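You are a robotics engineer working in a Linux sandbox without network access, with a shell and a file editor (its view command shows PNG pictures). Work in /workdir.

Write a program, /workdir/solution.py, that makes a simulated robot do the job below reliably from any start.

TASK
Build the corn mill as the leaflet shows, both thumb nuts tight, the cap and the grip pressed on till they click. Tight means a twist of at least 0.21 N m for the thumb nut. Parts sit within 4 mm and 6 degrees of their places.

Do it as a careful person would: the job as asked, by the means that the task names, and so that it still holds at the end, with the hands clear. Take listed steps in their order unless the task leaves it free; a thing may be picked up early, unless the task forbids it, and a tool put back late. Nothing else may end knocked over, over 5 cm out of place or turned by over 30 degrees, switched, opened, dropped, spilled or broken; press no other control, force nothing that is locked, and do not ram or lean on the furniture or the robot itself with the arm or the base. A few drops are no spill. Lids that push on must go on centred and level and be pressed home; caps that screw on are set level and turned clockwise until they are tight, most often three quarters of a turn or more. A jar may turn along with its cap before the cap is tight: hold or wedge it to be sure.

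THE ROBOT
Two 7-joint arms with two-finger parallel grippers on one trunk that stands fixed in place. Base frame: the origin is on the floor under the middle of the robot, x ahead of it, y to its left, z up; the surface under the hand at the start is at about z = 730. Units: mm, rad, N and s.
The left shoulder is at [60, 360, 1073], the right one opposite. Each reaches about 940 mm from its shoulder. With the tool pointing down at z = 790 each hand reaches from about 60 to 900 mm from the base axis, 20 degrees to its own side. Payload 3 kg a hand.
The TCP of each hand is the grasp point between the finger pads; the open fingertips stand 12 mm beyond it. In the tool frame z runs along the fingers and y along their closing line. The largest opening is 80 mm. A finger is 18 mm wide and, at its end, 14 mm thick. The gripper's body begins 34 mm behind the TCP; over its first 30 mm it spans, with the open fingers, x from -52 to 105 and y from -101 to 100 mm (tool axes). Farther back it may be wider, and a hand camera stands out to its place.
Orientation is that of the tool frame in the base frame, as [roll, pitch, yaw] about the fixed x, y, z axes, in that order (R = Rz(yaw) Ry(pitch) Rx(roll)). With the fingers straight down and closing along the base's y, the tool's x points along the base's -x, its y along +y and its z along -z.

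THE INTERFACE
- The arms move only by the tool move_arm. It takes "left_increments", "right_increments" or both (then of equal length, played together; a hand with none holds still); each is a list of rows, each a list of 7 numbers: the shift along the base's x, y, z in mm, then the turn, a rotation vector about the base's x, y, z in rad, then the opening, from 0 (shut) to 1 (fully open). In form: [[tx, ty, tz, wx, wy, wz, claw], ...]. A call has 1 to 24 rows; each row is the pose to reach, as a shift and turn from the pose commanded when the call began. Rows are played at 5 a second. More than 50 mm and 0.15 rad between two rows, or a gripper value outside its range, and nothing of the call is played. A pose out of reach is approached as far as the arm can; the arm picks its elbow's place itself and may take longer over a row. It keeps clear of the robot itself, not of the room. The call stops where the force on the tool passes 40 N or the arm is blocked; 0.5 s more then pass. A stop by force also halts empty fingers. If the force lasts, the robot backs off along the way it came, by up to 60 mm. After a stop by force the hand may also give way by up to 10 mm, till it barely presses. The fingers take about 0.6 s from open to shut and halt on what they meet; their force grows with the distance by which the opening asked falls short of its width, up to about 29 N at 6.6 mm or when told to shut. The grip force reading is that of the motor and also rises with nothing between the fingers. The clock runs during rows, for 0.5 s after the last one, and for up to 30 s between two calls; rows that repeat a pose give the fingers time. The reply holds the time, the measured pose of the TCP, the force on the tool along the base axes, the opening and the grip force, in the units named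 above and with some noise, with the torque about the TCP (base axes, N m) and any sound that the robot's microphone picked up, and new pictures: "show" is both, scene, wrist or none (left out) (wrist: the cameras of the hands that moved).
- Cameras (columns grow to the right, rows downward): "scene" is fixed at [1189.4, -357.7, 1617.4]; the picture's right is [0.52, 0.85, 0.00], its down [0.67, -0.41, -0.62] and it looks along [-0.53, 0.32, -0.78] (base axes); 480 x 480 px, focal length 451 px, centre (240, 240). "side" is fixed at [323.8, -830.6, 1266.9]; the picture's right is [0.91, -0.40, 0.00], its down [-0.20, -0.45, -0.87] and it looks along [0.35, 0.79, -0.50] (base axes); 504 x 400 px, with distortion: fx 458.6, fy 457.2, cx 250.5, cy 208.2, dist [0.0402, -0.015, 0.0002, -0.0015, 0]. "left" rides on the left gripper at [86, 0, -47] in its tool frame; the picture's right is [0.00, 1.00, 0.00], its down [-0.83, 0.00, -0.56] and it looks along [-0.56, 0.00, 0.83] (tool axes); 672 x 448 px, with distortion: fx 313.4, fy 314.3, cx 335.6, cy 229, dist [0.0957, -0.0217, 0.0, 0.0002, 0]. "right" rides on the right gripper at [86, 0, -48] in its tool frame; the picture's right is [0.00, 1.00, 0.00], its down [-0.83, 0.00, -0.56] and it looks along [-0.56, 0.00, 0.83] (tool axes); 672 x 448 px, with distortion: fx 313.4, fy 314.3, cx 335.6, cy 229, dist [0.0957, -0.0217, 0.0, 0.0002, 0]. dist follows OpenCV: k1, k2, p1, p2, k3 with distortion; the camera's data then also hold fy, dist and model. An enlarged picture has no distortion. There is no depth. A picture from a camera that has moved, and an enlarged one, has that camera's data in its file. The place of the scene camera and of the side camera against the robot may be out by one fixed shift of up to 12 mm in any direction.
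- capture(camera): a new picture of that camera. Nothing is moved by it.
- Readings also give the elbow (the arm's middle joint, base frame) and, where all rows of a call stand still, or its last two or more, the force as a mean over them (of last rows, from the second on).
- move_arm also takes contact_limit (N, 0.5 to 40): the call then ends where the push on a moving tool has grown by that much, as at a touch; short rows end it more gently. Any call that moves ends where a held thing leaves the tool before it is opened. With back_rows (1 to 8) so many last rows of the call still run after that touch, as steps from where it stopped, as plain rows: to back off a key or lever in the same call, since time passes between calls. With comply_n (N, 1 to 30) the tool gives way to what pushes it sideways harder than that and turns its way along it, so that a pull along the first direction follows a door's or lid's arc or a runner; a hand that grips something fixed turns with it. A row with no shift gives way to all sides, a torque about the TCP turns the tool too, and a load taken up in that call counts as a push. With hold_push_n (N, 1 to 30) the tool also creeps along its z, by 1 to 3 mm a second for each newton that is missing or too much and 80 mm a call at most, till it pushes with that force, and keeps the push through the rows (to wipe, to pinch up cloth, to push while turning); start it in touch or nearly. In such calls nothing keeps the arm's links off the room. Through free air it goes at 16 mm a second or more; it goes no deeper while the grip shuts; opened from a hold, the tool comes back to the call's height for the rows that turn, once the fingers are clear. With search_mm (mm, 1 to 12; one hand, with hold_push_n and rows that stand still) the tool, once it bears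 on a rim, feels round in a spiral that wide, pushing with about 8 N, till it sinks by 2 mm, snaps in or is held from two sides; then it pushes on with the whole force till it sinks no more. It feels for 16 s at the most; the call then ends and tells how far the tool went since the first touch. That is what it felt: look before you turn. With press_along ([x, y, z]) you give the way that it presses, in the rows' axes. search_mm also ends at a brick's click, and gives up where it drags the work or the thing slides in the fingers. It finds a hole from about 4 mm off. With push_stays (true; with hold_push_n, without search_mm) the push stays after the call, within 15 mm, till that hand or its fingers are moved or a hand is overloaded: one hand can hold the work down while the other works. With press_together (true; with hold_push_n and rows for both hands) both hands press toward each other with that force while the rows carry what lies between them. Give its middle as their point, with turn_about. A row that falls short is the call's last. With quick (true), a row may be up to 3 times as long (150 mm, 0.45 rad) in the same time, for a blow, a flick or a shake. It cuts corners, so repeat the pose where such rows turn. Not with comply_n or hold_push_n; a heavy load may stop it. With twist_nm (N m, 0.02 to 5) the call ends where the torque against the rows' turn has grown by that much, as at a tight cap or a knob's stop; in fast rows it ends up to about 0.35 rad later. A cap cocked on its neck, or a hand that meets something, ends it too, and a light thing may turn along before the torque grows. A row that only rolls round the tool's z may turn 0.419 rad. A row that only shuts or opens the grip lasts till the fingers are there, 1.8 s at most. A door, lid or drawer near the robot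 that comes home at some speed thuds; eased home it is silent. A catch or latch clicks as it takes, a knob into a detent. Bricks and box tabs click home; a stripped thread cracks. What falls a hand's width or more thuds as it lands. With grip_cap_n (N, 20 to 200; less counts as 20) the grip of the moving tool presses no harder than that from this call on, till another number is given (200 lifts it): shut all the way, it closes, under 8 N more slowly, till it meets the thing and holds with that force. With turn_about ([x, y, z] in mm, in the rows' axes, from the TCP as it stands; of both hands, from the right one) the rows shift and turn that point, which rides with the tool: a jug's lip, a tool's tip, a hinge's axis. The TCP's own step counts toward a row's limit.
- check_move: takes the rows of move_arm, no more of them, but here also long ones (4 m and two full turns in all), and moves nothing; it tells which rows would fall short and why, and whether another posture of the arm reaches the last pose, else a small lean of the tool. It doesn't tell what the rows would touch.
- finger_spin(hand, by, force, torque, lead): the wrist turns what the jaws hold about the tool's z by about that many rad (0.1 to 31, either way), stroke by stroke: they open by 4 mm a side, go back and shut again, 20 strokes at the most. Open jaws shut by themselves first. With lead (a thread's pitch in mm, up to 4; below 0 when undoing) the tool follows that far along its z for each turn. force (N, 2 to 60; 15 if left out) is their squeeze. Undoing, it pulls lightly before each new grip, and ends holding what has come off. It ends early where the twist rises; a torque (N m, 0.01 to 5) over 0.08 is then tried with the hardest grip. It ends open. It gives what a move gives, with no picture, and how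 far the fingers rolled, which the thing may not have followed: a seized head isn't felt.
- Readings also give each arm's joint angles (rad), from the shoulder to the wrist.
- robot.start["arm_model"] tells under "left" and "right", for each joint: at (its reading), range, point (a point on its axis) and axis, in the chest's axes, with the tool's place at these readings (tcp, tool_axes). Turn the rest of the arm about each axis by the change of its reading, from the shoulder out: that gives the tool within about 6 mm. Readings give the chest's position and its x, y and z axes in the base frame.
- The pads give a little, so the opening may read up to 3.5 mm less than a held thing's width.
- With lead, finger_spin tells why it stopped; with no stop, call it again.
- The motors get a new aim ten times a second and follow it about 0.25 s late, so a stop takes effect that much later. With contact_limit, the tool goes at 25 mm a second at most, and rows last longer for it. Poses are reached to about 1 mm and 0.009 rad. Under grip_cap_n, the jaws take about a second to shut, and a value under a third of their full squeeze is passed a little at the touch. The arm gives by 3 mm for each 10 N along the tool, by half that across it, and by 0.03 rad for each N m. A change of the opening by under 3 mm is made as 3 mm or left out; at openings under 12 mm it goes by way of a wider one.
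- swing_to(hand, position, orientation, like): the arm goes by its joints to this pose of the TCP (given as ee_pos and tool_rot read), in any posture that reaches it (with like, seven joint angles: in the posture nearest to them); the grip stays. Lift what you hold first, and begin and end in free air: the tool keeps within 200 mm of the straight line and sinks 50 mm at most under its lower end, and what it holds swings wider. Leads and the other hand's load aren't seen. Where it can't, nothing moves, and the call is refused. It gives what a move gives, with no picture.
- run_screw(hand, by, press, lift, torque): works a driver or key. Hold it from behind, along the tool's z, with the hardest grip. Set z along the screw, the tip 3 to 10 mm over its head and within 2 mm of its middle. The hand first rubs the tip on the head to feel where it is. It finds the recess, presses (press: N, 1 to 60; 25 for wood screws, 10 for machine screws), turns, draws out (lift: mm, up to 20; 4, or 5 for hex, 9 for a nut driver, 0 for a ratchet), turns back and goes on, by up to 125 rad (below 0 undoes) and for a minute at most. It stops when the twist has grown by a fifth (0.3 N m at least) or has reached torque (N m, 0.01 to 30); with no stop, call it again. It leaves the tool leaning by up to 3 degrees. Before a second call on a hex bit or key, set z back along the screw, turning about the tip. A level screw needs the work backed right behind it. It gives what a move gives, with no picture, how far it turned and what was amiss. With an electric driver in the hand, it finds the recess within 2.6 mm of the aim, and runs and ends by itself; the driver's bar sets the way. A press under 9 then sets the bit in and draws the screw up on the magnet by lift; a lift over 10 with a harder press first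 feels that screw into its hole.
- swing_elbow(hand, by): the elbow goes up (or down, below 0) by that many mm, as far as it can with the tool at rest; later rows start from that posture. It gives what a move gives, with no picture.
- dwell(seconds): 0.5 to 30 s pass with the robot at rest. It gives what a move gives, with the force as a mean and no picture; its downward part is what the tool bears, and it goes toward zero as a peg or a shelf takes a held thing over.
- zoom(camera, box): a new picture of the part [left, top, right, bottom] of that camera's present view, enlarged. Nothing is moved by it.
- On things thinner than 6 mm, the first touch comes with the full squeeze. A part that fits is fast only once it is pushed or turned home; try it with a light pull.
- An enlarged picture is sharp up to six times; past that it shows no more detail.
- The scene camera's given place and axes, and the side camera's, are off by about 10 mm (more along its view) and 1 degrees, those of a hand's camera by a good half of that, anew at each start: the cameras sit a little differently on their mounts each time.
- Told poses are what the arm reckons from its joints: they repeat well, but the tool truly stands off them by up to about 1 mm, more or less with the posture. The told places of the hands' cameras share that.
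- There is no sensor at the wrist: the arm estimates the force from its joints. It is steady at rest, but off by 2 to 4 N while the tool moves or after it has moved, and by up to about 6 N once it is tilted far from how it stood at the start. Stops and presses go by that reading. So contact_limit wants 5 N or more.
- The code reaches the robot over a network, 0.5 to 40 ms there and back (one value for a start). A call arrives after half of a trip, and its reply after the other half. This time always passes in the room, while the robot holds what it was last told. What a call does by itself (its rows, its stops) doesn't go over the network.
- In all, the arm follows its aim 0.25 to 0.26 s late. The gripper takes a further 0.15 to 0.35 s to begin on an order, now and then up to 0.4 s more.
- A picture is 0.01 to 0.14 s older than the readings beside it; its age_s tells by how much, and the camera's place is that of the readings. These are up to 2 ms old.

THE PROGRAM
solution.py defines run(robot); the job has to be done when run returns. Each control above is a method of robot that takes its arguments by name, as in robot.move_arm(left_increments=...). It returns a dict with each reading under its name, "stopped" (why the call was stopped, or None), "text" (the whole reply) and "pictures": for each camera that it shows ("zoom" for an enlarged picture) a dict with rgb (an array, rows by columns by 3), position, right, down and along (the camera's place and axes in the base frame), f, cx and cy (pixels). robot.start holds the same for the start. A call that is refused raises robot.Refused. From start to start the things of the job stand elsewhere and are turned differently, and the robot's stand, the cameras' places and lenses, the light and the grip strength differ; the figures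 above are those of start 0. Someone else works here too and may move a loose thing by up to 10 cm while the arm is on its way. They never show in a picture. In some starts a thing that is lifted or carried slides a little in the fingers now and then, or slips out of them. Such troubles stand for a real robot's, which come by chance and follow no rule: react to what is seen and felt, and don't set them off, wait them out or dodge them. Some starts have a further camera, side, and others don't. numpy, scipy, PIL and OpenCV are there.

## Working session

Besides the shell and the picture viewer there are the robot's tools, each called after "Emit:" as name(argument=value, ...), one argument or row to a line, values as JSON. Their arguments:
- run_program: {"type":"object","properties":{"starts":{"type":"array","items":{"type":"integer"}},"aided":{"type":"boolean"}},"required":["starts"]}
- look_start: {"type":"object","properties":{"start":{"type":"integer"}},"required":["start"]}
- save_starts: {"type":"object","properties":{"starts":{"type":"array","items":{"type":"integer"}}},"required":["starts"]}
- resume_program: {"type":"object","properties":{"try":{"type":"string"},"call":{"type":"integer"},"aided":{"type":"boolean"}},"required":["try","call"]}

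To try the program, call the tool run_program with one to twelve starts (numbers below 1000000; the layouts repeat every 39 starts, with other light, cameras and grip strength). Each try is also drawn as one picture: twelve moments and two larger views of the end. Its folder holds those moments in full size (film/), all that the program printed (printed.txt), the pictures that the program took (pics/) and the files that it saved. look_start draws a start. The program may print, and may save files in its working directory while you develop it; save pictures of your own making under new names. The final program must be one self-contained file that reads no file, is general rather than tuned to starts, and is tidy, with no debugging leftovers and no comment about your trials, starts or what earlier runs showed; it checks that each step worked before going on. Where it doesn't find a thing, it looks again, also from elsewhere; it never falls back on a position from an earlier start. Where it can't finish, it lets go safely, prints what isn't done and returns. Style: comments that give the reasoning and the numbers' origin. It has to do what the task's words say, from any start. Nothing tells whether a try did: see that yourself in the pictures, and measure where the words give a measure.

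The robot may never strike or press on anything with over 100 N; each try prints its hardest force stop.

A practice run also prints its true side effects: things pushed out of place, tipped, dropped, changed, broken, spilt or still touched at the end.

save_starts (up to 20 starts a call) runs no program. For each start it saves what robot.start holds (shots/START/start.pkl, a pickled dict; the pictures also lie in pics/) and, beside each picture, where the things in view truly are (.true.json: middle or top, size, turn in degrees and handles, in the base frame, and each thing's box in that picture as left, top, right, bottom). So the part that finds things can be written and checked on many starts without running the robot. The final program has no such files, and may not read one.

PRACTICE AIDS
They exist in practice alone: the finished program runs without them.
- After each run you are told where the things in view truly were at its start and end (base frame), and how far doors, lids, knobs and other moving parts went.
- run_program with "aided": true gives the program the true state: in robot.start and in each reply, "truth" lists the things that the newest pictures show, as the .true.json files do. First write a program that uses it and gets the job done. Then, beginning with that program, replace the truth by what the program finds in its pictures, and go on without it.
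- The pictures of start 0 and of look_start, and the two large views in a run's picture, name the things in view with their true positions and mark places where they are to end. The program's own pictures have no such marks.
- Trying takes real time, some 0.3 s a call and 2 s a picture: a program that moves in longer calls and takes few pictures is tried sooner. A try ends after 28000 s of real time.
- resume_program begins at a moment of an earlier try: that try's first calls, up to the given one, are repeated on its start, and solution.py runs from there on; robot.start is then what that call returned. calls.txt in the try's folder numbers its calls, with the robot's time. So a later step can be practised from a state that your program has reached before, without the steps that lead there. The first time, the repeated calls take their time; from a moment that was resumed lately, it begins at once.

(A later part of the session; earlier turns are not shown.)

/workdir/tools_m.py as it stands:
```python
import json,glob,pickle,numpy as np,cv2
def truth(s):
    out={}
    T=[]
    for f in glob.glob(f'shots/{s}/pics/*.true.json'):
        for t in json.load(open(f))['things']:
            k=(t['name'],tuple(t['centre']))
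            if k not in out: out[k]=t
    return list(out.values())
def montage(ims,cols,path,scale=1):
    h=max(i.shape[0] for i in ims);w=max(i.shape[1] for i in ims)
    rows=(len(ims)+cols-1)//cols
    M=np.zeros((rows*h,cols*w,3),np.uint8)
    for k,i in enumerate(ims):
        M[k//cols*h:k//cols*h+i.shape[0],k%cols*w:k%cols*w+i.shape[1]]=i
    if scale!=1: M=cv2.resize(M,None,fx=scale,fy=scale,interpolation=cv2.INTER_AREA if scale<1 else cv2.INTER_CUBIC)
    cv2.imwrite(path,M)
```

```bash
cd /workdir && sed -n 261,730p src/i_build.py
```

```text
    def seat(self, name, height=None):
        """The pose that a part has in the mill, at home or at another height."""
        world = self.world
        x, y, turn = {"nut1": (-STUD_X, 0, 0), "nut2": (STUD_X, 0, 0), "crank": (0, 0, -np.pi / 2),
                      "grip": (0, -PIN_X, 0)}.get(name, (0, 0, 0))
        if name == "grip" and "crank" in world.built:  # wherever that has turned to
            x, y, _ = apply(inv(world.poses["base"]) @ world.poses["crank"], (PIN_X, 0, 0))
        return world.poses["base"] @ pose((x, y, height or STEPS[name].home), rot_z(turn))

    def goal(self, name):
        return self.seat(name, STEPS[name].free)

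    def height(self, T):
        return T[2, 3] - self.world.poses["base"][2, 3]

    # Taking a part and letting it go

    def sighting(self, name, part, tool):
        """A pose with the tool's axes from which the camera sees all of the part."""
        shape = shape_of(name)
        along = apply(inv(tool), apply(part, shape.middle))[2]
        return backed(tool, max(40.0, 55 + 0.6 * min(shape.radius, 85) - along))

    def pick(self, plan):
        """Takes a part. Returns False, with empty fingers, if it lies otherwise than the plan assumed."""
        world, name, arm = self.world, plan.name, plan.arm
        self.last_plan, (grasp, _, width, arm.opening, _) = plan, plan.grasp
        self.travel(arm, self.sighting(name, plan.pick, plan.pick @ grasp))
        self.look_at_loose(arm, name)
        part = nearest_spin(name, world.poses[name], plan.pick)
        tool = part @ grasp
        change = inv(plan.pick @ grasp) @ tool
        if np.linalg.norm(change[:3, 3]) > 8 or np.linalg.norm(rotvec(change[:3, :3])) > 0.08:
            return False
        if arm.move(backed(tool, 30), tool, contact_limit=10, rest=1) and np.linalg.norm(arm.p - tool[:3, 3]) > 2.5:
            raise Trouble(f"the hand met something on its way to the {name}")
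        self.settle(arm, tool)
        arm.set_opening(0)
        if not max(width - 4.5, 0.5) < arm.gap < width + 2.5:
            raise Trouble(f"the fingers closed to {arm.gap:.1f} mm on the {name}")
        # After a trouble it goes back to where it lay; but not into the mill, if it had stuck there.
        stuck = part[2, 3] > BOARD_Z + 30 and name != "shaft"
        spot = next(self.planner.spots(name), [part])[0] if stuck else part
        self.last_plan = plan._replace(pick=nearest_spin(name, spot, part))
        del world.poses[name]
        arm.held, arm.hold, arm.held_width = name, inv(grasp), arm.gap
        if arm.move(shifted(arm.T, 35 * UP), contact_limit=25):  # no part weighs more than 10 N
            world.poses[name], arm.held = part, None
            raise Trouble(f"the {name} is stuck")
        return True

    def release(self, arm):
        """Opens the fingers and draws the hand up till its camera sees the part."""
        name, T = arm.held, arm.T @ arm.hold
        self.world.poses[name], arm.held = T, None
        arm.set_opening(arm.gap + SPARE)
        self.go(arm, shifted(arm.T, UP * np.linalg.norm((self.sighting(name, T, arm.T) - arm.T)[:3, 3])), step=25.0, rest=1)

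    def set_down(self, arm, spot):
        """Lets the held part down at a place till it touches, and lets go."""
        name = arm.held
        self.travel(arm, shifted(spot, 25 * UP) @ inv(arm.hold))
        with contextlib.suppress(Trouble):  # unseen, it is put down by touch alone
            self.look_in_hand(arm)
        tool = nearest_spin(name, spot, arm.T @ arm.hold) @ inv(arm.hold)
        self.go(arm, shifted(tool, 12 * UP), rest=1)
        arm.move(shifted(tool, -4 * UP), contact_limit=TOUCH)
        self.release(arm)

    def plan_in_turn(self, name, T):
        """The plan for a part at T as it will be when the parts before it are in the mill."""
        later = copy.copy(self.world)
        later.poses = dict(later.poses, **{part: self.seat(part) for part in itertools.takewhile(name.__ne__, STEPS)})
        return Planner(later, self.arms, margin=4.0).plan(name, T, self.goal(name))

    def plan_aside(self, name):
        """The plan that lays a part where it can be built in from, or at least nearer to upright."""
        T, second = self.world.poses[name], None
        spots = list(self.planner.spots(name))
        for (_, settled), plan in zip(spots, self.planner.plans(name, T, [spot for spot, _ in spots])):
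            if plan and self.plan_in_turn(name, settled):
                return plan
            if plan and tilt(settled) < tilt(T) + 5:
                second = second or plan
        return second

    def plan_room(self, name):
        """The plan that lays a part aside, or else its nearest neighbour, which may be what blocks it."""
        world = self.world
        loose = [other for other in world.poses if other not in (name, "shaft", *world.built)]
        gaps = world.room(apply(world.poses[name], shape_of(name).hull), [(shape_of(other), world.poses[other]) for other in loose])
        near = [other for gap, other in sorted(zip(gaps.min(1), loose)) if gap < 60]
        return next(filter(None, map(self.plan_aside, [name, *near])), None)

    def lay_aside(self, plan):
        if self.pick(plan):
            self.set_down(plan.arm, plan.place)
            if tilt(plan.place) > 6:
                self.inspect(plan.name)

    def make_reachable(self, name):
        """Lays a part aside while there is room, if the growing mill would get in the hand's way."""
        for _ in range(5):
            T = self.world.poses.get(name)
            if T is None or np.linalg.norm((T - self.world.poses["base"])[:2, 3]) > 280 or self.plan_in_turn(name, T):
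                return
            plan = self.plan_room(name)
            if plan:
                self.lay_aside(plan)
            else:
                self.inspect(name)

    def fetch(self, name):
        """Takes a part for the mill, by way of other places if it has to be turned first. Returns the plan."""
        if name not in self.world.poses:
            raise Trouble(f"the {name} is not found")
        look = tilt(self.world.poses[name]) > 6
        for _ in range(7):
            if look:
                self.inspect(name)
            before = self.world.poses[name]
            plan = self.planner.plan(name, before, self.goal(name))
            if plan and self.pick(plan):
                return plan
            aside = not plan and self.plan_room(name)
            if aside:
                self.lay_aside(aside)
            elif look and not plan:
                break
            look = not (plan or aside) or tilt(self.world.poses[name]) > tilt(before) + 30
        raise Trouble(f"there is no way to take the {name}")

    # Putting it in

    def receiver(self, name):
        """The shape and the pose of what takes a part."""
        onto = STEPS[name].onto
        foot = shifted(self.seat(name), -UP * STEPS[name].home)
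        return SHAPES[onto], self.world.poses.get(onto, foot)

    def lookout(self, arm, tool):
        """The free pose near tool from which the camera sees most of the receiver, past the held part."""
        onto, best = STEPS[arm.held].onto, (-1.0, tool)
        shape, T = self.receiver(arm.held)
        if leaning(tool) > 0.45:  # a camera that looks from the side cannot tell how far off a thing is
            tool = arm.upright(tool)
        # The bridge hides both posts unless it is turned across them.
        for x, y, turn in itertools.product((0, -25, -50), (0, -45, 45), (-0.6, 0.6) if onto == "posts" else (0,)):
            P = shifted(turned(tool, rot_z(turn), tool[:3, 3]), tool[:3, :3] @ (x, y, 0) * (1, 1, 0))
            P = self.planner.clear(arm, P)
            merit = share_shown(arm.lens_at(P), shape, T, self.hiding(arm, onto, "base", tool=P))
            merit *= 1 - np.linalg.norm(P[:3, 3] - tool[:3, 3]) / 350
            if merit > best[0] and arm.solve(P) is not None:
                best = (merit, P)
        return best[1]

    def look_at_mill(self, arm):
        """Measures the base, then the receiver. Returns the pose in which the held part meets it."""
        world, name = self.world, arm.held
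        onto = STEPS[name].onto
        T, base_seen = self.look_at(arm, SHAPES["base"], [world.poses["base"]], self.hiding(arm, "base"),
                                    spread=(1.5, 1.5, 0.5, 1e-4, 1e-4, 0.01))
        if base_seen > SEEN:
            world.move_mill(T)
        shape, expected = self.receiver(name)
        starts = [expected @ pose(R=rot_z(turn)) for turn in ((0, 0.07, -0.07, 0.14, -0.14) if onto == "crank" else (0,))]
        T, seen = self.look_at(arm, shape, starts, self.hiding(arm, onto, "base"), pivot=np.zeros(3),
                               spread=PLAY.get(onto, (1, 1, 0.3, 1e-3, 1e-3, 1e-4)))
        if seen < SEEN:  # little shows of some receivers; then it has to do that the rest of the mill is in place
            if onto == "crank" or base_seen < 0.6 and not any(self.is_seen(arm, part) for part in world.built[:-4:-1]):
                raise Trouble(f"the {onto} is not where it was")
            T = expected
        if onto in world.poses:
            world.poses[onto] = T
        if name == "bush":  # it has to find the bore of the bridge as well
            bore, seen = self.look_at(arm, SHAPES["bore"], [self.seat("bridge")], self.hiding(arm, "bridge"), spread=PLAY["posts"])
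            world.poses["bridge"] = bore if seen > SEEN else self.seat("bridge")
        entry = self.seat(name, STEPS[name].first)
        foot = T @ pose((PIN_X * (onto == "crank"), 0, 0))
        entry[:3, 3] = apply(foot, (0, 0, entry[2, 3] - foot[2, 3]))
        if name in ("bridge", "grip"):  # upright, the grip would jam on the pin of the drooping crank
            entry[:3, :3] = T[:3, :3]
        return entry

    def lower(self, arm, entry):
        """Brings the held part over its entry and lets it down till it touches."""
        name, step, lean, up = arm.held, STEPS[arm.held], leaning(arm.T), entry[:3, 2]
        self.travel(arm, shifted(entry, 18 * up) @ inv(arm.hold))
        if abs(leaning(arm.T) - lean) > 0.3:  # its weight now pulls another way
            self.look_in_hand(arm)
        entry = nearest_spin(name, entry, arm.T @ arm.hold)
        tool = entry @ inv(arm.hold)
        self.go(arm, shifted(tool, 8 * up), rest=1)
        self.settle(arm, shifted(tool, 8 * up))
        way = [shifted(tool, (step.free - step.first - 3 * (name != "bridge")) * up)]
        if name == "bush":  # the shaft leans till the bush takes it along to the middle of the bridge
            across = (self.world.poses["bridge"] - entry)[:3, 3] * (1, 1, 0)
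            way = [shifted(tool, -12 * up), shifted(tool, across - 30 * up), shifted(way[0], across)]
        arm.move(*way, contact_limit=TOUCH)

    def is_down(self, arm):
        """Tells whether the held part is as deep as it should be; it may have slid in the fingers."""
        def short():
            return self.height(arm.T @ arm.hold) - STEPS[arm.held].free

        if abs(short()) > 2:
            self.look_in_hand(arm)
        return short() < (10 if arm.held == "grip" else 2)  # 10 mm on its pin, the grip slides down by itself

    def feel_in(self, arm):
        """Feels for the way in from where the held part stands on a rim."""
        name, start = arm.held, arm.T
        if name not in BY_THE_WALL:
            arm.play([start] * 3, hold_push_n=10, search_mm=3, press_along=[0, 0, -1])
            return
        # Under a lasting push these would tip out of the fingers, so they are tried at points round about.
        depth = self.height(start @ arm.hold) - STEPS[name].free
        for turn in np.pi * np.array([0, 1, 0.5, 1.5]):
            tool = shifted(start, rot_z(turn) @ (1.5, 0, 0))
            self.go(arm, shifted(arm.T, 6 * UP), shifted(tool, 5 * UP), rest=1)
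            arm.move(shifted(tool, -(depth + 3) * UP), contact_limit=TOUCH)
            if start[2, 3] - arm.p[2] > 4:
                return

    def insert(self, arm, plan):
        name = arm.held
        axes = (plan.place @ plan.grasp.T)[:3, :3]

        def as_planned(T):
            """The same pose of the part, spun so that the tool stands as the plan has it."""
            return nearest_spin(name, T, pose(R=axes) @ arm.hold)

        for tries in range(3):
            self.travel(arm, self.lookout(arm, as_planned(self.seat(name, STEPS[name].first + 15)) @ inv(arm.hold)))
            self.look_in_hand(arm)
            self.lower(arm, as_planned(self.look_at_mill(arm)))
            if self.is_down(arm):
                return
            # Feeling takes long, and comes only after a second look, or for a bush that is on the shaft already.
            if tries or name == "bush" and self.height(arm.T @ arm.hold) < STEPS[name].first - 10:
                self.feel_in(arm)
                if self.is_down(arm):
                    return
        raise Trouble(f"the {name} does not go on")

    def measure_in_mill(self, arm, name):
        """Measures a part that was let go in the mill, at whatever height it has stuck. Returns its height."""
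        world, step, shape, others = self.world, STEPS[name], shape_of(name), self.world.things(name)
        T = pose(world.poses[name][:3, 3], rot_z(heading(world.poses[name])))
        expected = min(self.height(T), step.free) if name != "bridge" else step.home
        heights = sorted(np.arange(step.home, step.first + 1, 3.0), key=lambda height: abs(height - expected))
        starts = [shifted(T, UP * (height - self.height(T))) for height in heights]
        view = arm.zoom(np.vstack([apply(T, shape.hull) for T in starts]), 8.0)
        tipping = 0.015
        if name in ON_THE_SHAFT:
            tipping = 0.04
            starts.insert(1, slide(shape, starts[0], [view], others, square(10, 1.0))[0])
        T, seen = close_fit(shape, starts, view, others, (2, 2, 3, tipping, tipping, 0.05))
        if seen < SEEN:
            raise Trouble(f"the {name} is not seen in its place")
        world.poses[name] = T
        return self.height(T)

    def come_over(self, arm, name, height, turning=False):
        """Brings the upright tool down on a part's axis, till the TCP is so high over its foot. The elbow
        swings as the wrist turns; so for turning, both start from their middle."""
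        point = apply(self.world.poses[name], (0, 0, height))
        tool = arm.upright(pose(point, tool_axes(arm.middle_yaw(point)) if turning else arm.T[:3, :3]))
        self.follow(arm, raised(tool, max(arm.p[2], tool[2, 3] + 30)))
        if turning and arm.elbow_offset(arm.q) > 15:
            arm.straighten()
        self.go(arm, shifted(tool, 25 * UP), rest=1)
        return arm.move(tool, contact_limit=TOUCH, rest=1)

    def run_down(self, arm, name):
        """Turns a nut down with long strokes of the wrist, till the twist rises as it meets the bridge."""
        step, stroke, wide = STEPS[name], 4.5, PINCH["nut"][0] + 8  # the last joint's range is 5.7 rad
        to_go = (min(self.height(self.world.poses[name]), step.free) - step.home) / PITCH * 2 * np.pi
        end = arm.middle_yaw(arm.p) - stroke / 2
        turn = max(arm.wrist_yaw(yaw_and_lean(arm.T[:3, :3])[0], arm.p) - end, 0)
        # The height is known to half a turn only, so the strokes may go on for that much longer.
        while not arm.roll(-turn, 0, twist_nm=SEATED) and to_go - turn > -np.pi:
            if arm.roll(stroke, wide, np.clip(to_go, 0, turn) * PITCH / (2 * np.pi)):
                raise Trouble(f"the open hand met something as it turned round the {name}")
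            to_go, turn = to_go - turn, stroke
        arm.set_opening(wide)

    def tighten(self, arm, name):
        torques = list(TWISTS)
        for _ in range(6):
            arm.opening = PINCH["nut"][0] + SPARE
            if self.come_over(arm, name, 16, turning=True):
                raise Trouble(f"the hand met something on its way to the {name}")
            self.run_down(arm, name)
            if self.measure_in_mill(arm, name) < STEPS[name].home + 1.5:
                reply = arm.read(self.robot.finger_spin(hand=arm.side, by=2, force=60, torque=torques.pop(0), lead=PITCH))
                arm.opening = arm.gap
                if "torque asked for" in reply["text"]:
                    return
            if not torques:
                break
        raise Trouble(f"the {name} does not get tight")

    def press(self, arm, name):
        """Presses the cap or the grip with the shut fingertips till it clicks. A push fit takes up to 24 N."""
        for force in (26, 30, 30):
            arm.set_opening(0)
            self.come_over(arm, name, shape_of(name).hull[:, 2].max() + 8)
            arm.play([arm.T] * 8, hold_push_n=force)
            arm.move(shifted(arm.T, 30 * UP), step=15.0)
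            arm.set_opening(45)
            if any(each.clicks for each in self.arms):
                return
            height = self.measure_in_mill(arm, name)
        if height > STEPS[name].home + 1.5:
            raise Trouble(f"the {name} does not go home")
        self.doubts.append(f"the {name} is down, but no click was heard")

    def look_over(self, arm, name):
        """Measures a part in the mill from right above it. Returns where it is in the base's frame."""
        arm.opening = PINCH[kind(name)][0] + SPARE
        point = apply(self.world.poses[name], (0, 0, 80))
        self.travel(arm, arm.upright(pose(point, arm.T[:3, :3])))
        self.measure_in_mill(arm, name)
        return apply(inv(self.world.poses["base"]), self.world.poses[name][:3, 3])

    def take_over(self, arm, name):
        """The arm to screw or press a part home with: the other one, if this one would be stretched there."""
        over = pose(apply(self.world.poses[name], (0, 0, 110)), DOWN)
        other = min(self.arms, key=lambda each: np.linalg.norm(each.shoulder - over[:3, 3]))
        if other is arm or np.allclose(arm.within_reach(over), over):
            return arm
        self.look_over(other, name)  # each camera has its own small error
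        return other

    def nudge(self, arm, name, change):
        """Pinches the cap or the grip, gently moves it by a change of its pose, and lets go."""
        self.come_over(arm, name, PINCH[name][3] + 12)
        arm.set_opening(0)
        arm.move(change @ arm.T, contact_limit=10, rest=1)
        arm.set_opening(arm.gap + SPARE)
        for part in ON_THE_SHAFT:
            self.world.poses[part] = change @ self.world.poses[part]

    def true_up(self):
        """Pressing on the grip leans the shaft by its play and may turn the crank; this undoes both."""
        base = self.world.poses["base"]
        arm = self.take_over(max(self.arms, key=lambda arm: np.linalg.norm(arm.p - arm.home[:3, 3])), "cap")
        # The crank droops by its own play, which moves the grip by 2 of the 4 mm allowed; 0.035 rad is 2 more.
        for slack in np.minimum(np.linspace(1, 4, 16), 1.75):
            x, y, _ = self.look_over(arm, "cap")
            if np.hypot(x, y) > 1.2 * slack:
                self.nudge(arm, "cap", pose(base[:3, :3] @ (-x, 0.7 - y, 0)))  # a little too far, as it springs back
                continue
            x, y, _ = self.look_over(arm, "grip")
            turn = np.arctan2(-x, -y)
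            if abs(turn) < 0.02 * slack:
                return
            # Over 0.3 rad the straight way leaves the grip's arc by 0.7 mm, which the shaft's play takes up.
            self.nudge(arm, "grip", turned(np.eye(4), rot_z(np.clip(turn, -0.3, 0.3)), base[:3, 3]))
        raise Trouble("the crank does not stay square to the bridge")

    def is_on(self, name):
        """Tells whether a part stands on its place and needs at most to be screwed or pressed home."""
        T, step = self.world.poses.get(name), STEPS[name]
        if T is None or not -4 < self.height(T) - step.home < 2.5 + (name != "bridge") * 1.3 * (step.free - step.home):
            return False
        if name == "grip":  # so high up and so far from the shaft, only the crank's pin can bear it
            return tilt(T) < 10 and abs(np.linalg.norm((T - self.seat("shaft"))[:2, 3]) - PIN_X) < 7
        return tilt(T) < 6 and np.linalg.norm((T - self.seat(name))[:2, 3]) < 4

    def build_in(self, name):
        arm = self.inspect(name) if self.is_on(name) else None
        if not (arm and self.is_on(name)):
            plan = self.fetch(name)
            arm = plan.arm
            self.insert(arm, plan)
            self.release(arm)
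            self.measure_in_mill(arm, name)
            if not self.is_on(name):
                raise Trouble(f"the {name} is not on its place")
        if kind(name) == "nut":
            self.tighten(self.take_over(arm, name), name)
        elif name in ("cap", "grip"):
            self.press(self.take_over(arm, name), name)
        self.world.built.append(name)
        for each in self.arms:
            each.clicks = 0

    # The whole job

    def prepare(self):
        world = self.world
        world.board, world.poses = None, {}
        self.survey(STEPS)
        if world.board is None:
            raise Trouble("the base is not found")
        if "shaft" in world.poses:
            world.fixtures.append((SOCKET, world.poses["shaft"]))
        for arm in self.arms:
            self.calibrate_on_base(arm)
        self.find_front()

    def withdraw(self):
        """Frees both hands of whatever they touch, and parks them, the lower one first."""
        for arm in sorted(self.arms, key=lambda arm: arm.p[2]):
            if not arm.held:
                arm.set_opening(max(arm.opening, arm.gap + SPARE * (arm.squeeze > 5)))
            self.park(arm)

    def put_back(self):
        for arm in self.arms:
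            if arm.held:
                self.set_down(arm, self.last_plan.pick)

    def take_stock(self, *wanted):
        """After a trouble: finds out where everything is now, and empties the fingers."""
        def in_mill(name):
            return [self.seat(name, height) for height in np.arange(STEPS[name].home, STEPS[name].first + 8, 8.0)]

        plan = self.last_plan
        if plan:
            self.planner.shunned += [(plan.arm, T @ plan.grasp.T) for T in (plan.pick, plan.place)]
        self.survey(wanted, in_mill)
        self.put_back()

    def attempt(self, step, *name):
        """Carries out a step, and begins it again after any trouble."""
        for tries in range(1, TRIES + 1):
            try:
                if tries > 1:
                    self.withdraw()
                    if step != self.prepare:
                        self.take_stock(*name)
                return step(*name)
            except Exception as trouble:  # a refused call or a fit that breaks down is met like any other trouble
                report(trouble)
                last = trouble
        raise Trouble(f"given up after {TRIES} tries: {last}")

    def build(self):
        try:
            self.attempt(self.prepare)
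            for step in (self.make_reachable, self.build_in):
                for name in STEPS:
                    self.attempt(step, name)
            self.attempt(self.true_up)
        except Trouble as trouble:
            self.doubts.append(str(trouble))

    def finish(self):
        """Leaves the hands empty and clear of everything, as far as that can be done, and reports."""
        for action in (self.withdraw, self.put_back, self.withdraw):
            try:
                action()
            except Exception as trouble:
                report(trouble)
        missing = [name for name in STEPS if name not in self.world.built]
        print("Not built in: " + ", ".join(missing) if missing else "All parts are built in.", *self.doubts, sep="\n")


def run(robot):
    builder = Builder(robot)
    builder.build()
    builder.finish()
```

```bash
cd /workdir && cat z_debug.py t47.py dev.py; cat lg.sh seg.sh
```

```text
# ---- development only ----
import pickle, time, os, sys, traceback
np.set_printoptions(suppress=True, precision=2, linewidth=200)
DBG = dict(n=0, t0=time.time(), calls=0, fits=[], last=None)
MOVES = open('moves.log', 'w')
LOG = open('log.txt', 'w')
def P(*a): print('[%3d %3.0fs]' % (DBG['calls'], time.time() - DBG['t0']), *a, flush=True, file=LOG)
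def dstr(A, B, mid=(0, 0, 0)):
    return 'd=%s r=%s' % (apply(B, mid) - apply(A, mid), np.degrees(rotvec(B[:3, :3] @ A[:3, :3].T)).round(1))
class Rob:
    def __init__(s, r): s.r = r; s.start = r.start; s.Refused = r.Refused
    def __getattr__(s, k):
        f = getattr(s.r, k)
        def g(**kw):
            if time.time() - DBG['t0'] > DBG.get('limit', 4800) or DBG['calls'] > 1300: raise KeyboardInterrupt
            rep = f(**kw); DBG['calls'] += 1; DBG['last'] = rep
            o = {a: b for a, b in kw.items() if 'increments' not in a and a not in ('position', 'orientation', 'like')}
            if k not in ('capture', 'zoom'):
                side = kw.get('hand') or ('left' if 'left_increments' in kw else 'right')
                extra = [l for l in rep['text'].split('\n') if not l.startswith(('left_', 'right_', 'time', 'chest', 'left joints', 'right joints')) and l.strip()]
                rows = kw.get(side + '_increments', [[9] * 7])
                MOVES.write('%d %s %s rows %d last %s | p %s rot %s q %s elbow %s F %s gap %s t %s\n' % (DBG['calls'], k, side[0], len(rows), np.array(rows[-1]), rep[side + '_ee_pos'], rep[side + '_tool_rot'], rep[side + '_joint angles'], rep[side + '_elbow'], rep[side + '_ft_force'], rep[side + '_finger_gap'], rep['time'])); MOVES.flush()
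                if o or extra or rep["stopped"]:
                    P('   ', k, side[0], o, 'p', np.array(rep[side + '_ee_pos']), 'F', rep[side + '_ft_force'], 'M', rep[side + '_torque'], 'gap', rep[side + '_finger_gap'], ' | '.join(extra).replace('the force on the tool changed by as much as was asked; the commanded pose now lies on the row\'s line, as far along as the tool got', 'TOUCH')[:420])
            return rep
        return g
def slim(v):
    d = {k: x for k, x in v.__dict__.items() if k not in ('free', 'smooth', 'tensor')}
    d['rgb'] = cv2.imencode('.jpg', d['rgb'], [1, 97])[1]; return d
def logfit(who, shape, starts, views, others, R, q, t, k):
    names = {id(s): n for n, s in SHAPES.items()}; name = names.get(id(shape), '?')
    DBG['n'] += 1; v = views[-1]; T = starts[0]
    P('  fit', DBG['n'], who, name, 'at', R[:3, 3].round(1), 'tilt %.1f' % tilt(R), dstr(T, R), 'q %.2f' % q, '%.1fs' % (time.time() - t) if time.time() - t > 1 else '')
    im = (255 * (v.rgb[..., ::-1] / 255.) ** .7).astype(np.uint8).copy()
    for u in model_edges(v, shape, R, others)[1]: cv2.circle(im, tuple((u * 8).astype(int).tolist()), 10, (255, 0, 255), -1, cv2.LINE_AA, 3)
    im = im[::-1, ::-1].copy(); cv2.putText(im, '%d %s %s %.2f' % (DBG['n'], who, name, q), (5, 28), 0, 1, (0, 255, 255), 2)
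    cv2.imwrite('fit_%03d.jpg' % DBG['n'], im)
    DBG['fits'].append(dict(n=DBG['n'], who=who, name=name, starts=starts, T0=T, T=R, views=[slim(v) for v in views], k=k, others=[(names[id(s)], X) for s, X in others if id(s) in names]))
_best, _close = best_fit, close_fit
def best_fit(shape, starts, views, others, *a, **k):
    t = time.time(); R, q = _best(shape, starts, views, others, *a, **k); who = sys._getframe(1).f_code.co_name
    if who not in ('lie', 'confirm', 'close_fit') or who == 'lie' and len(views) == 1: logfit(who, shape, starts, views, others, R, q, t, k)
    return R, q
def close_fit(shape, starts, view, others, *a, **k):
    t = time.time(); R, q = _close(shape, starts, view, others, *a, **k); who = sys._getframe(1).f_code.co_name
    logfit(sys._getframe(2).f_code.co_name if who == 'look_at' else who, shape, starts, [view], others, R, q, t, dict(k, **dict(zip(('spread', 'axes', 'pivot'), a))))
    return R, q
def traced(cls, name, show=None):
    f = getattr(cls, name)
    def g(s, *a, **k):
        t = time.time()
        try: r = f(s, *a, **k)
        except Trouble as e:
            P('TROUBLE in', name, e); raise
        if show: P(name, show(s, r, *a), '%.1fs' % (time.time() - t))
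        return r
    setattr(cls, name, g)
def showplan(r):
    if r is None: return 'NONE'
    o = lambda T: '%s yaw %.0f lean %.0f' % (T[:3, 3].round(), np.degrees(yaw_and_lean(T[:3, :3])[0]), np.degrees(np.linalg.norm(yaw_and_lean(T[:3, :3])[1])))
    return '%s %s cost %.2f pick %s place %s' % (r.name, r.arm.side, r.cost, o(r.pick @ r.grasp.T), o(r.place @ r.grasp.T))
traced(Planner, 'plan', lambda s, r, name, *a: name + ' ' + showplan(r))
traced(Builder, 'plan_room', lambda s, r, name: name + ' ' + showplan(r))
traced(Observer, 'inspect', lambda s, r, name: '%s %s t%.0f' % (name, r and r.side, tilt(s.world.poses[name])))
traced(World, 'follow_mill', lambda s, r, *a: 'q %.2f %s' % (r, s.poses['base'][:3, 3]))
traced(World, 'find', lambda s, r, name, *a: '%s q%.2f %s' % (name, r, '%s t%.0f' % (apply(s.poses[name], shape_of(name).middle).round(), tilt(s.poses[name])) if name in s.poses else 'NONE'))
traced(Observer, 'calibrate_on_base', lambda s, r, arm: '%s %s' % (arm.mount[:3, 3], np.degrees(rotvec(arm.mount[:3, :3]))))
traced(Observer, 'first_look', lambda s, r, *a: ' '.join('%s %s' % (arm.mount[:3, 3], np.degrees(rotvec(arm.mount[:3, :3]))) for arm in s.arms))
traced(Observer, 'look_in_hand', lambda s, r, arm: 'hold %s %s' % (arm.hold[:3, 3], arm.hold[:3, 2].round(3)))
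traced(Observer, 'find_front', lambda s, r: 'heading %.1f' % np.degrees(heading(s.world.poses['base'])))
traced(Builder, 'look_over', lambda s, r, arm, name: '%s %s' % (name, r))
traced(Builder, 'lower', lambda s, r, arm, e: 'foot h %.1f off %s' % (s.height(arm.T @ arm.hold), (arm.T @ arm.hold - e)[:2, 3]))
traced(Builder, 'measure_in_mill', lambda s, r, arm, name: '%s h %.1f (home %s)' % (name, r, STEPS[name].home))
_pictures = Observer.pictures
def pictures(s, arm, shift):
    vs = _pictures(s, arm, shift); DBG.setdefault('survey', []).append((DBG['calls'], arm.side, vs)); return vs
Observer.pictures = pictures
_pick = Builder.pick
def save_state(s, name):
    st = dict(poses=s.world.poses, board=s.world.board, fixtures=[((f.solids[0].low, f.solids[0].high) if f is not SOCKET else None, T) for f, T in s.world.fixtures],
              built=s.world.built, arms=[dict(mount=x.mount, white=x.white, opening=x.opening, held=x.held, hold=x.hold, held_width=x.held_width, home=x.home) for x in s.arms], start={k: v for k, v in s.robot.start.items() if k != 'pictures'},
              pictures={k: s.robot.start['pictures'][k] for k in ('left', 'right')}, calls=DBG['calls'], extra={})
    pickle.dump(st, open('state_%03d_%s.pkl' % (DBG['calls'], name), 'wb'))
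def pick(s, plan):
    P('==== pick', showplan(plan)); save_state(s, plan.name)
    return _pick(s, plan)
_stock = Builder.take_stock
def take_stock(s, *name):
    P('==== take_stock', *name); save_state(s, 'stock_' + ''.join(name))
    return _stock(s, *name)
Builder.take_stock = take_stock
Builder.pick = pick
def restore(robot, path):
    st = pickle.load(open(path, 'rb')); robot.start = dict(st['start'], pictures=st['pictures']); B = Builder(robot); DBG['calls'] = st['calls']
    if 'leaflet' in st: st['fixtures'] = [(st['leaflet'][:2], st['leaflet'][2])]; st['built'] = ['base'] + st['built']
    B.world.poses, B.world.board, B.world.built = st['poses'], st['board'], st['built']; B.__dict__.update(st['extra'])
    B.world.fixtures = [(Shape(Box('paper', *zip(*f))) if f else SOCKET, T) for f, T in st['fixtures']]
    rep = robot.dwell(seconds=0.5)
    for x, d in zip(B.arms, st['arms']): x.__dict__.update(d); x.read(rep)
    return B
def report(t):
    P(type(t).__name__ + ':', t); print(DBG['calls'], str(t)[:70])
    if not isinstance(t, Trouble): P(''.join(traceback.format_exception(t)[-4:]))
_run = run
def run(robot):
    DBG['t0'] = time.time(); robot = Rob(robot)
    try: main(robot)
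    except KeyboardInterrupt: print('TIME LIMIT')
    except Exception: traceback.print_exc(file=sys.stdout)
    finally:
        pickle.dump(DBG['fits'], open('fits.pkl', 'wb')); pickle.dump([(c, sd, [slim(v) for v in vs]) for c, sd, vs in DBG.get('survey', [])], open('survey.pkl', 'wb')); P('end', time.strftime('%H:%M:%S'))
def main(robot): _run(robot)
from dev import *
import sys,time
for run in sys.argv[1:]:
  for f in pickle.load(open('runs/033_start%s/fits.pkl'%run,'rb')):
    if f['who'] not in ('look_in_hand','measure_in_mill','look_at_mill','refit') or f['n']>150: continue
    shape=SHAPES[f['name']]; k=dict(f['k']); v=unslim(f['views'][0]); others=[(SHAPES[a],X) for a,X in f['others']]
    q0=quality(shape,f['T'],[v],others)
    if q0>0.82 or q0<.15: continue
    starts=list(f['starts']); t=time.time()
    if f['who']=='measure_in_mill' and f['name'] in ON_THE_SHAFT:
        k['spread']=(2,2,3,.04,.04,.05); starts.insert(1, slide(shape, starts[0], [v], others, square(10, 1.0))[0])
    T,q=close_fit(shape,starts,v,others,**k)
    d=apply(T,shape.middle)-apply(f['T'],shape.middle)
    if np.linalg.norm(d)>.4 or q<.65: print(run,f['n'],f['who'],f['name'],'q %.2f -> %.2f'%(q0,q),'d',d.round(1),'tilt %.1f->%.1f'%(tilt(f['T']),tilt(T)),'%.1fs'%(time.time()-t),flush=True)
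import glob,pickle
exec(''.join(open(f).read() for f in sorted(glob.glob('src/[a-z]_*.py'))))
from tools_m import truth,montage
np.set_printoptions(suppress=True,precision=2,linewidth=200)
def mkview(d):
    v=View.__new__(View); v.__dict__.update({k:x for k,x in d.items() if k not in('free','smooth','tensor')}); v.mount=inv(v.told)@v.T; return v
def draw(v,shape,T,others=(),gam=.7):
    im=(255*(v.rgb[...,::-1]/255.)**gam).astype(np.uint8).copy()
    for u in model_edges(v,shape,T,others)[1]: cv2.circle(im,tuple((u*8).astype(int).tolist()),8,(255,0,255),-1,cv2.LINE_AA,3)
    return im
NAMES={'mill base':'base','masa pan':'pan','bed stone':'bed','runner stone':'runner','corn hopper':'hopper','feed shaft':'shaft','mill bridge':'bridge','red nylon bush':'bush','mill crank':'crank','thumb nut':'nut','black shaft cap':'cap','wooden grip':'grip'}
def true_poses(s):
    out=[]
    for t in truth(s):
        n=NAMES.get(t['name'])
        if n:
            R=rot_z(np.radians(t['yaw']-(90 if n=='crank' else 0))); out.append((n,pose(np.array(t['centre'])-R@SHAPES[n].middle,R),t['tilt']))
    return out
def unslim(d):
    d=dict(d); d['rgb']=cv2.imdecode(d['rgb'],1); return mkview(d)
class Rb: Refused=type('Refused',(Exception,),{})
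def offline(path):
    st=pickle.load(open(path,'rb')); r=Rb(); r.start=dict(st['start'],pictures=st['pictures']); B=Builder(r)
    if 'leaflet' in st: st['fixtures'] = [(st['leaflet'][:2], st['leaflet'][2])]; st['built'] = ['base'] + st['built']
    B.world.poses, B.world.board, B.world.built = st['poses'], st['board'], st['built']
    B.world.fixtures = [(Shape(Box('paper', *zip(*f))) if f else SOCKET, T) for f, T in st['fixtures']]
    for a,d in zip(B.arms,st['arms']): a.__dict__.update(d); a.T=a.home; a.p=a.T[:3,3]
    return B
#!/bin/bash
# lg.sh RUN [from] [to] : condensed log
grep -v -E "^\[.*\]     (move_arm . \{'contact_limit': (10|25)\} p .* gap [0-9.]+ $|dwell)" $(ls runs/$1/log.txt runs/$1/printed.txt 2>/dev/null | head -1) | grep -v -E "^\[.*\] (look_in_hand hold|measure_in_mill)" | sed -E 's/ +/ /g; s/\[ /[/g; s/ M \[[^]]*\]//; s/ [0-9.]+s$//' | cut -c1-${W:-190} | sed -n "${2:-1},${3:-400}p"
#!/bin/bash
# seg.sh RUN part : log from the last mill-bound pick of a part to the next part's pick
f=runs/$1/log.txt
awk -v p="$2" '/==== pick/{on=($0 ~ "==== pick " p)} on' $f | grep -v -E "look_in_hand hold|^\[.*\] (measure_in_mill|plan )|twist_nm': 0.3\} p .*gap [0-9.]+ $|'contact_limit': (10|25)\} p .* gap [0-9.]+ $" | sed -E 's/ +/ /g; s/\[ /[/g; s/ M \[[^]]*\]//; s/ [0-9.]+s$//; s/ [0-9]+s\]/]/; s/stopped in row . \([a-z]+ hand\)://' | cut -c1-${W:-170}
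```

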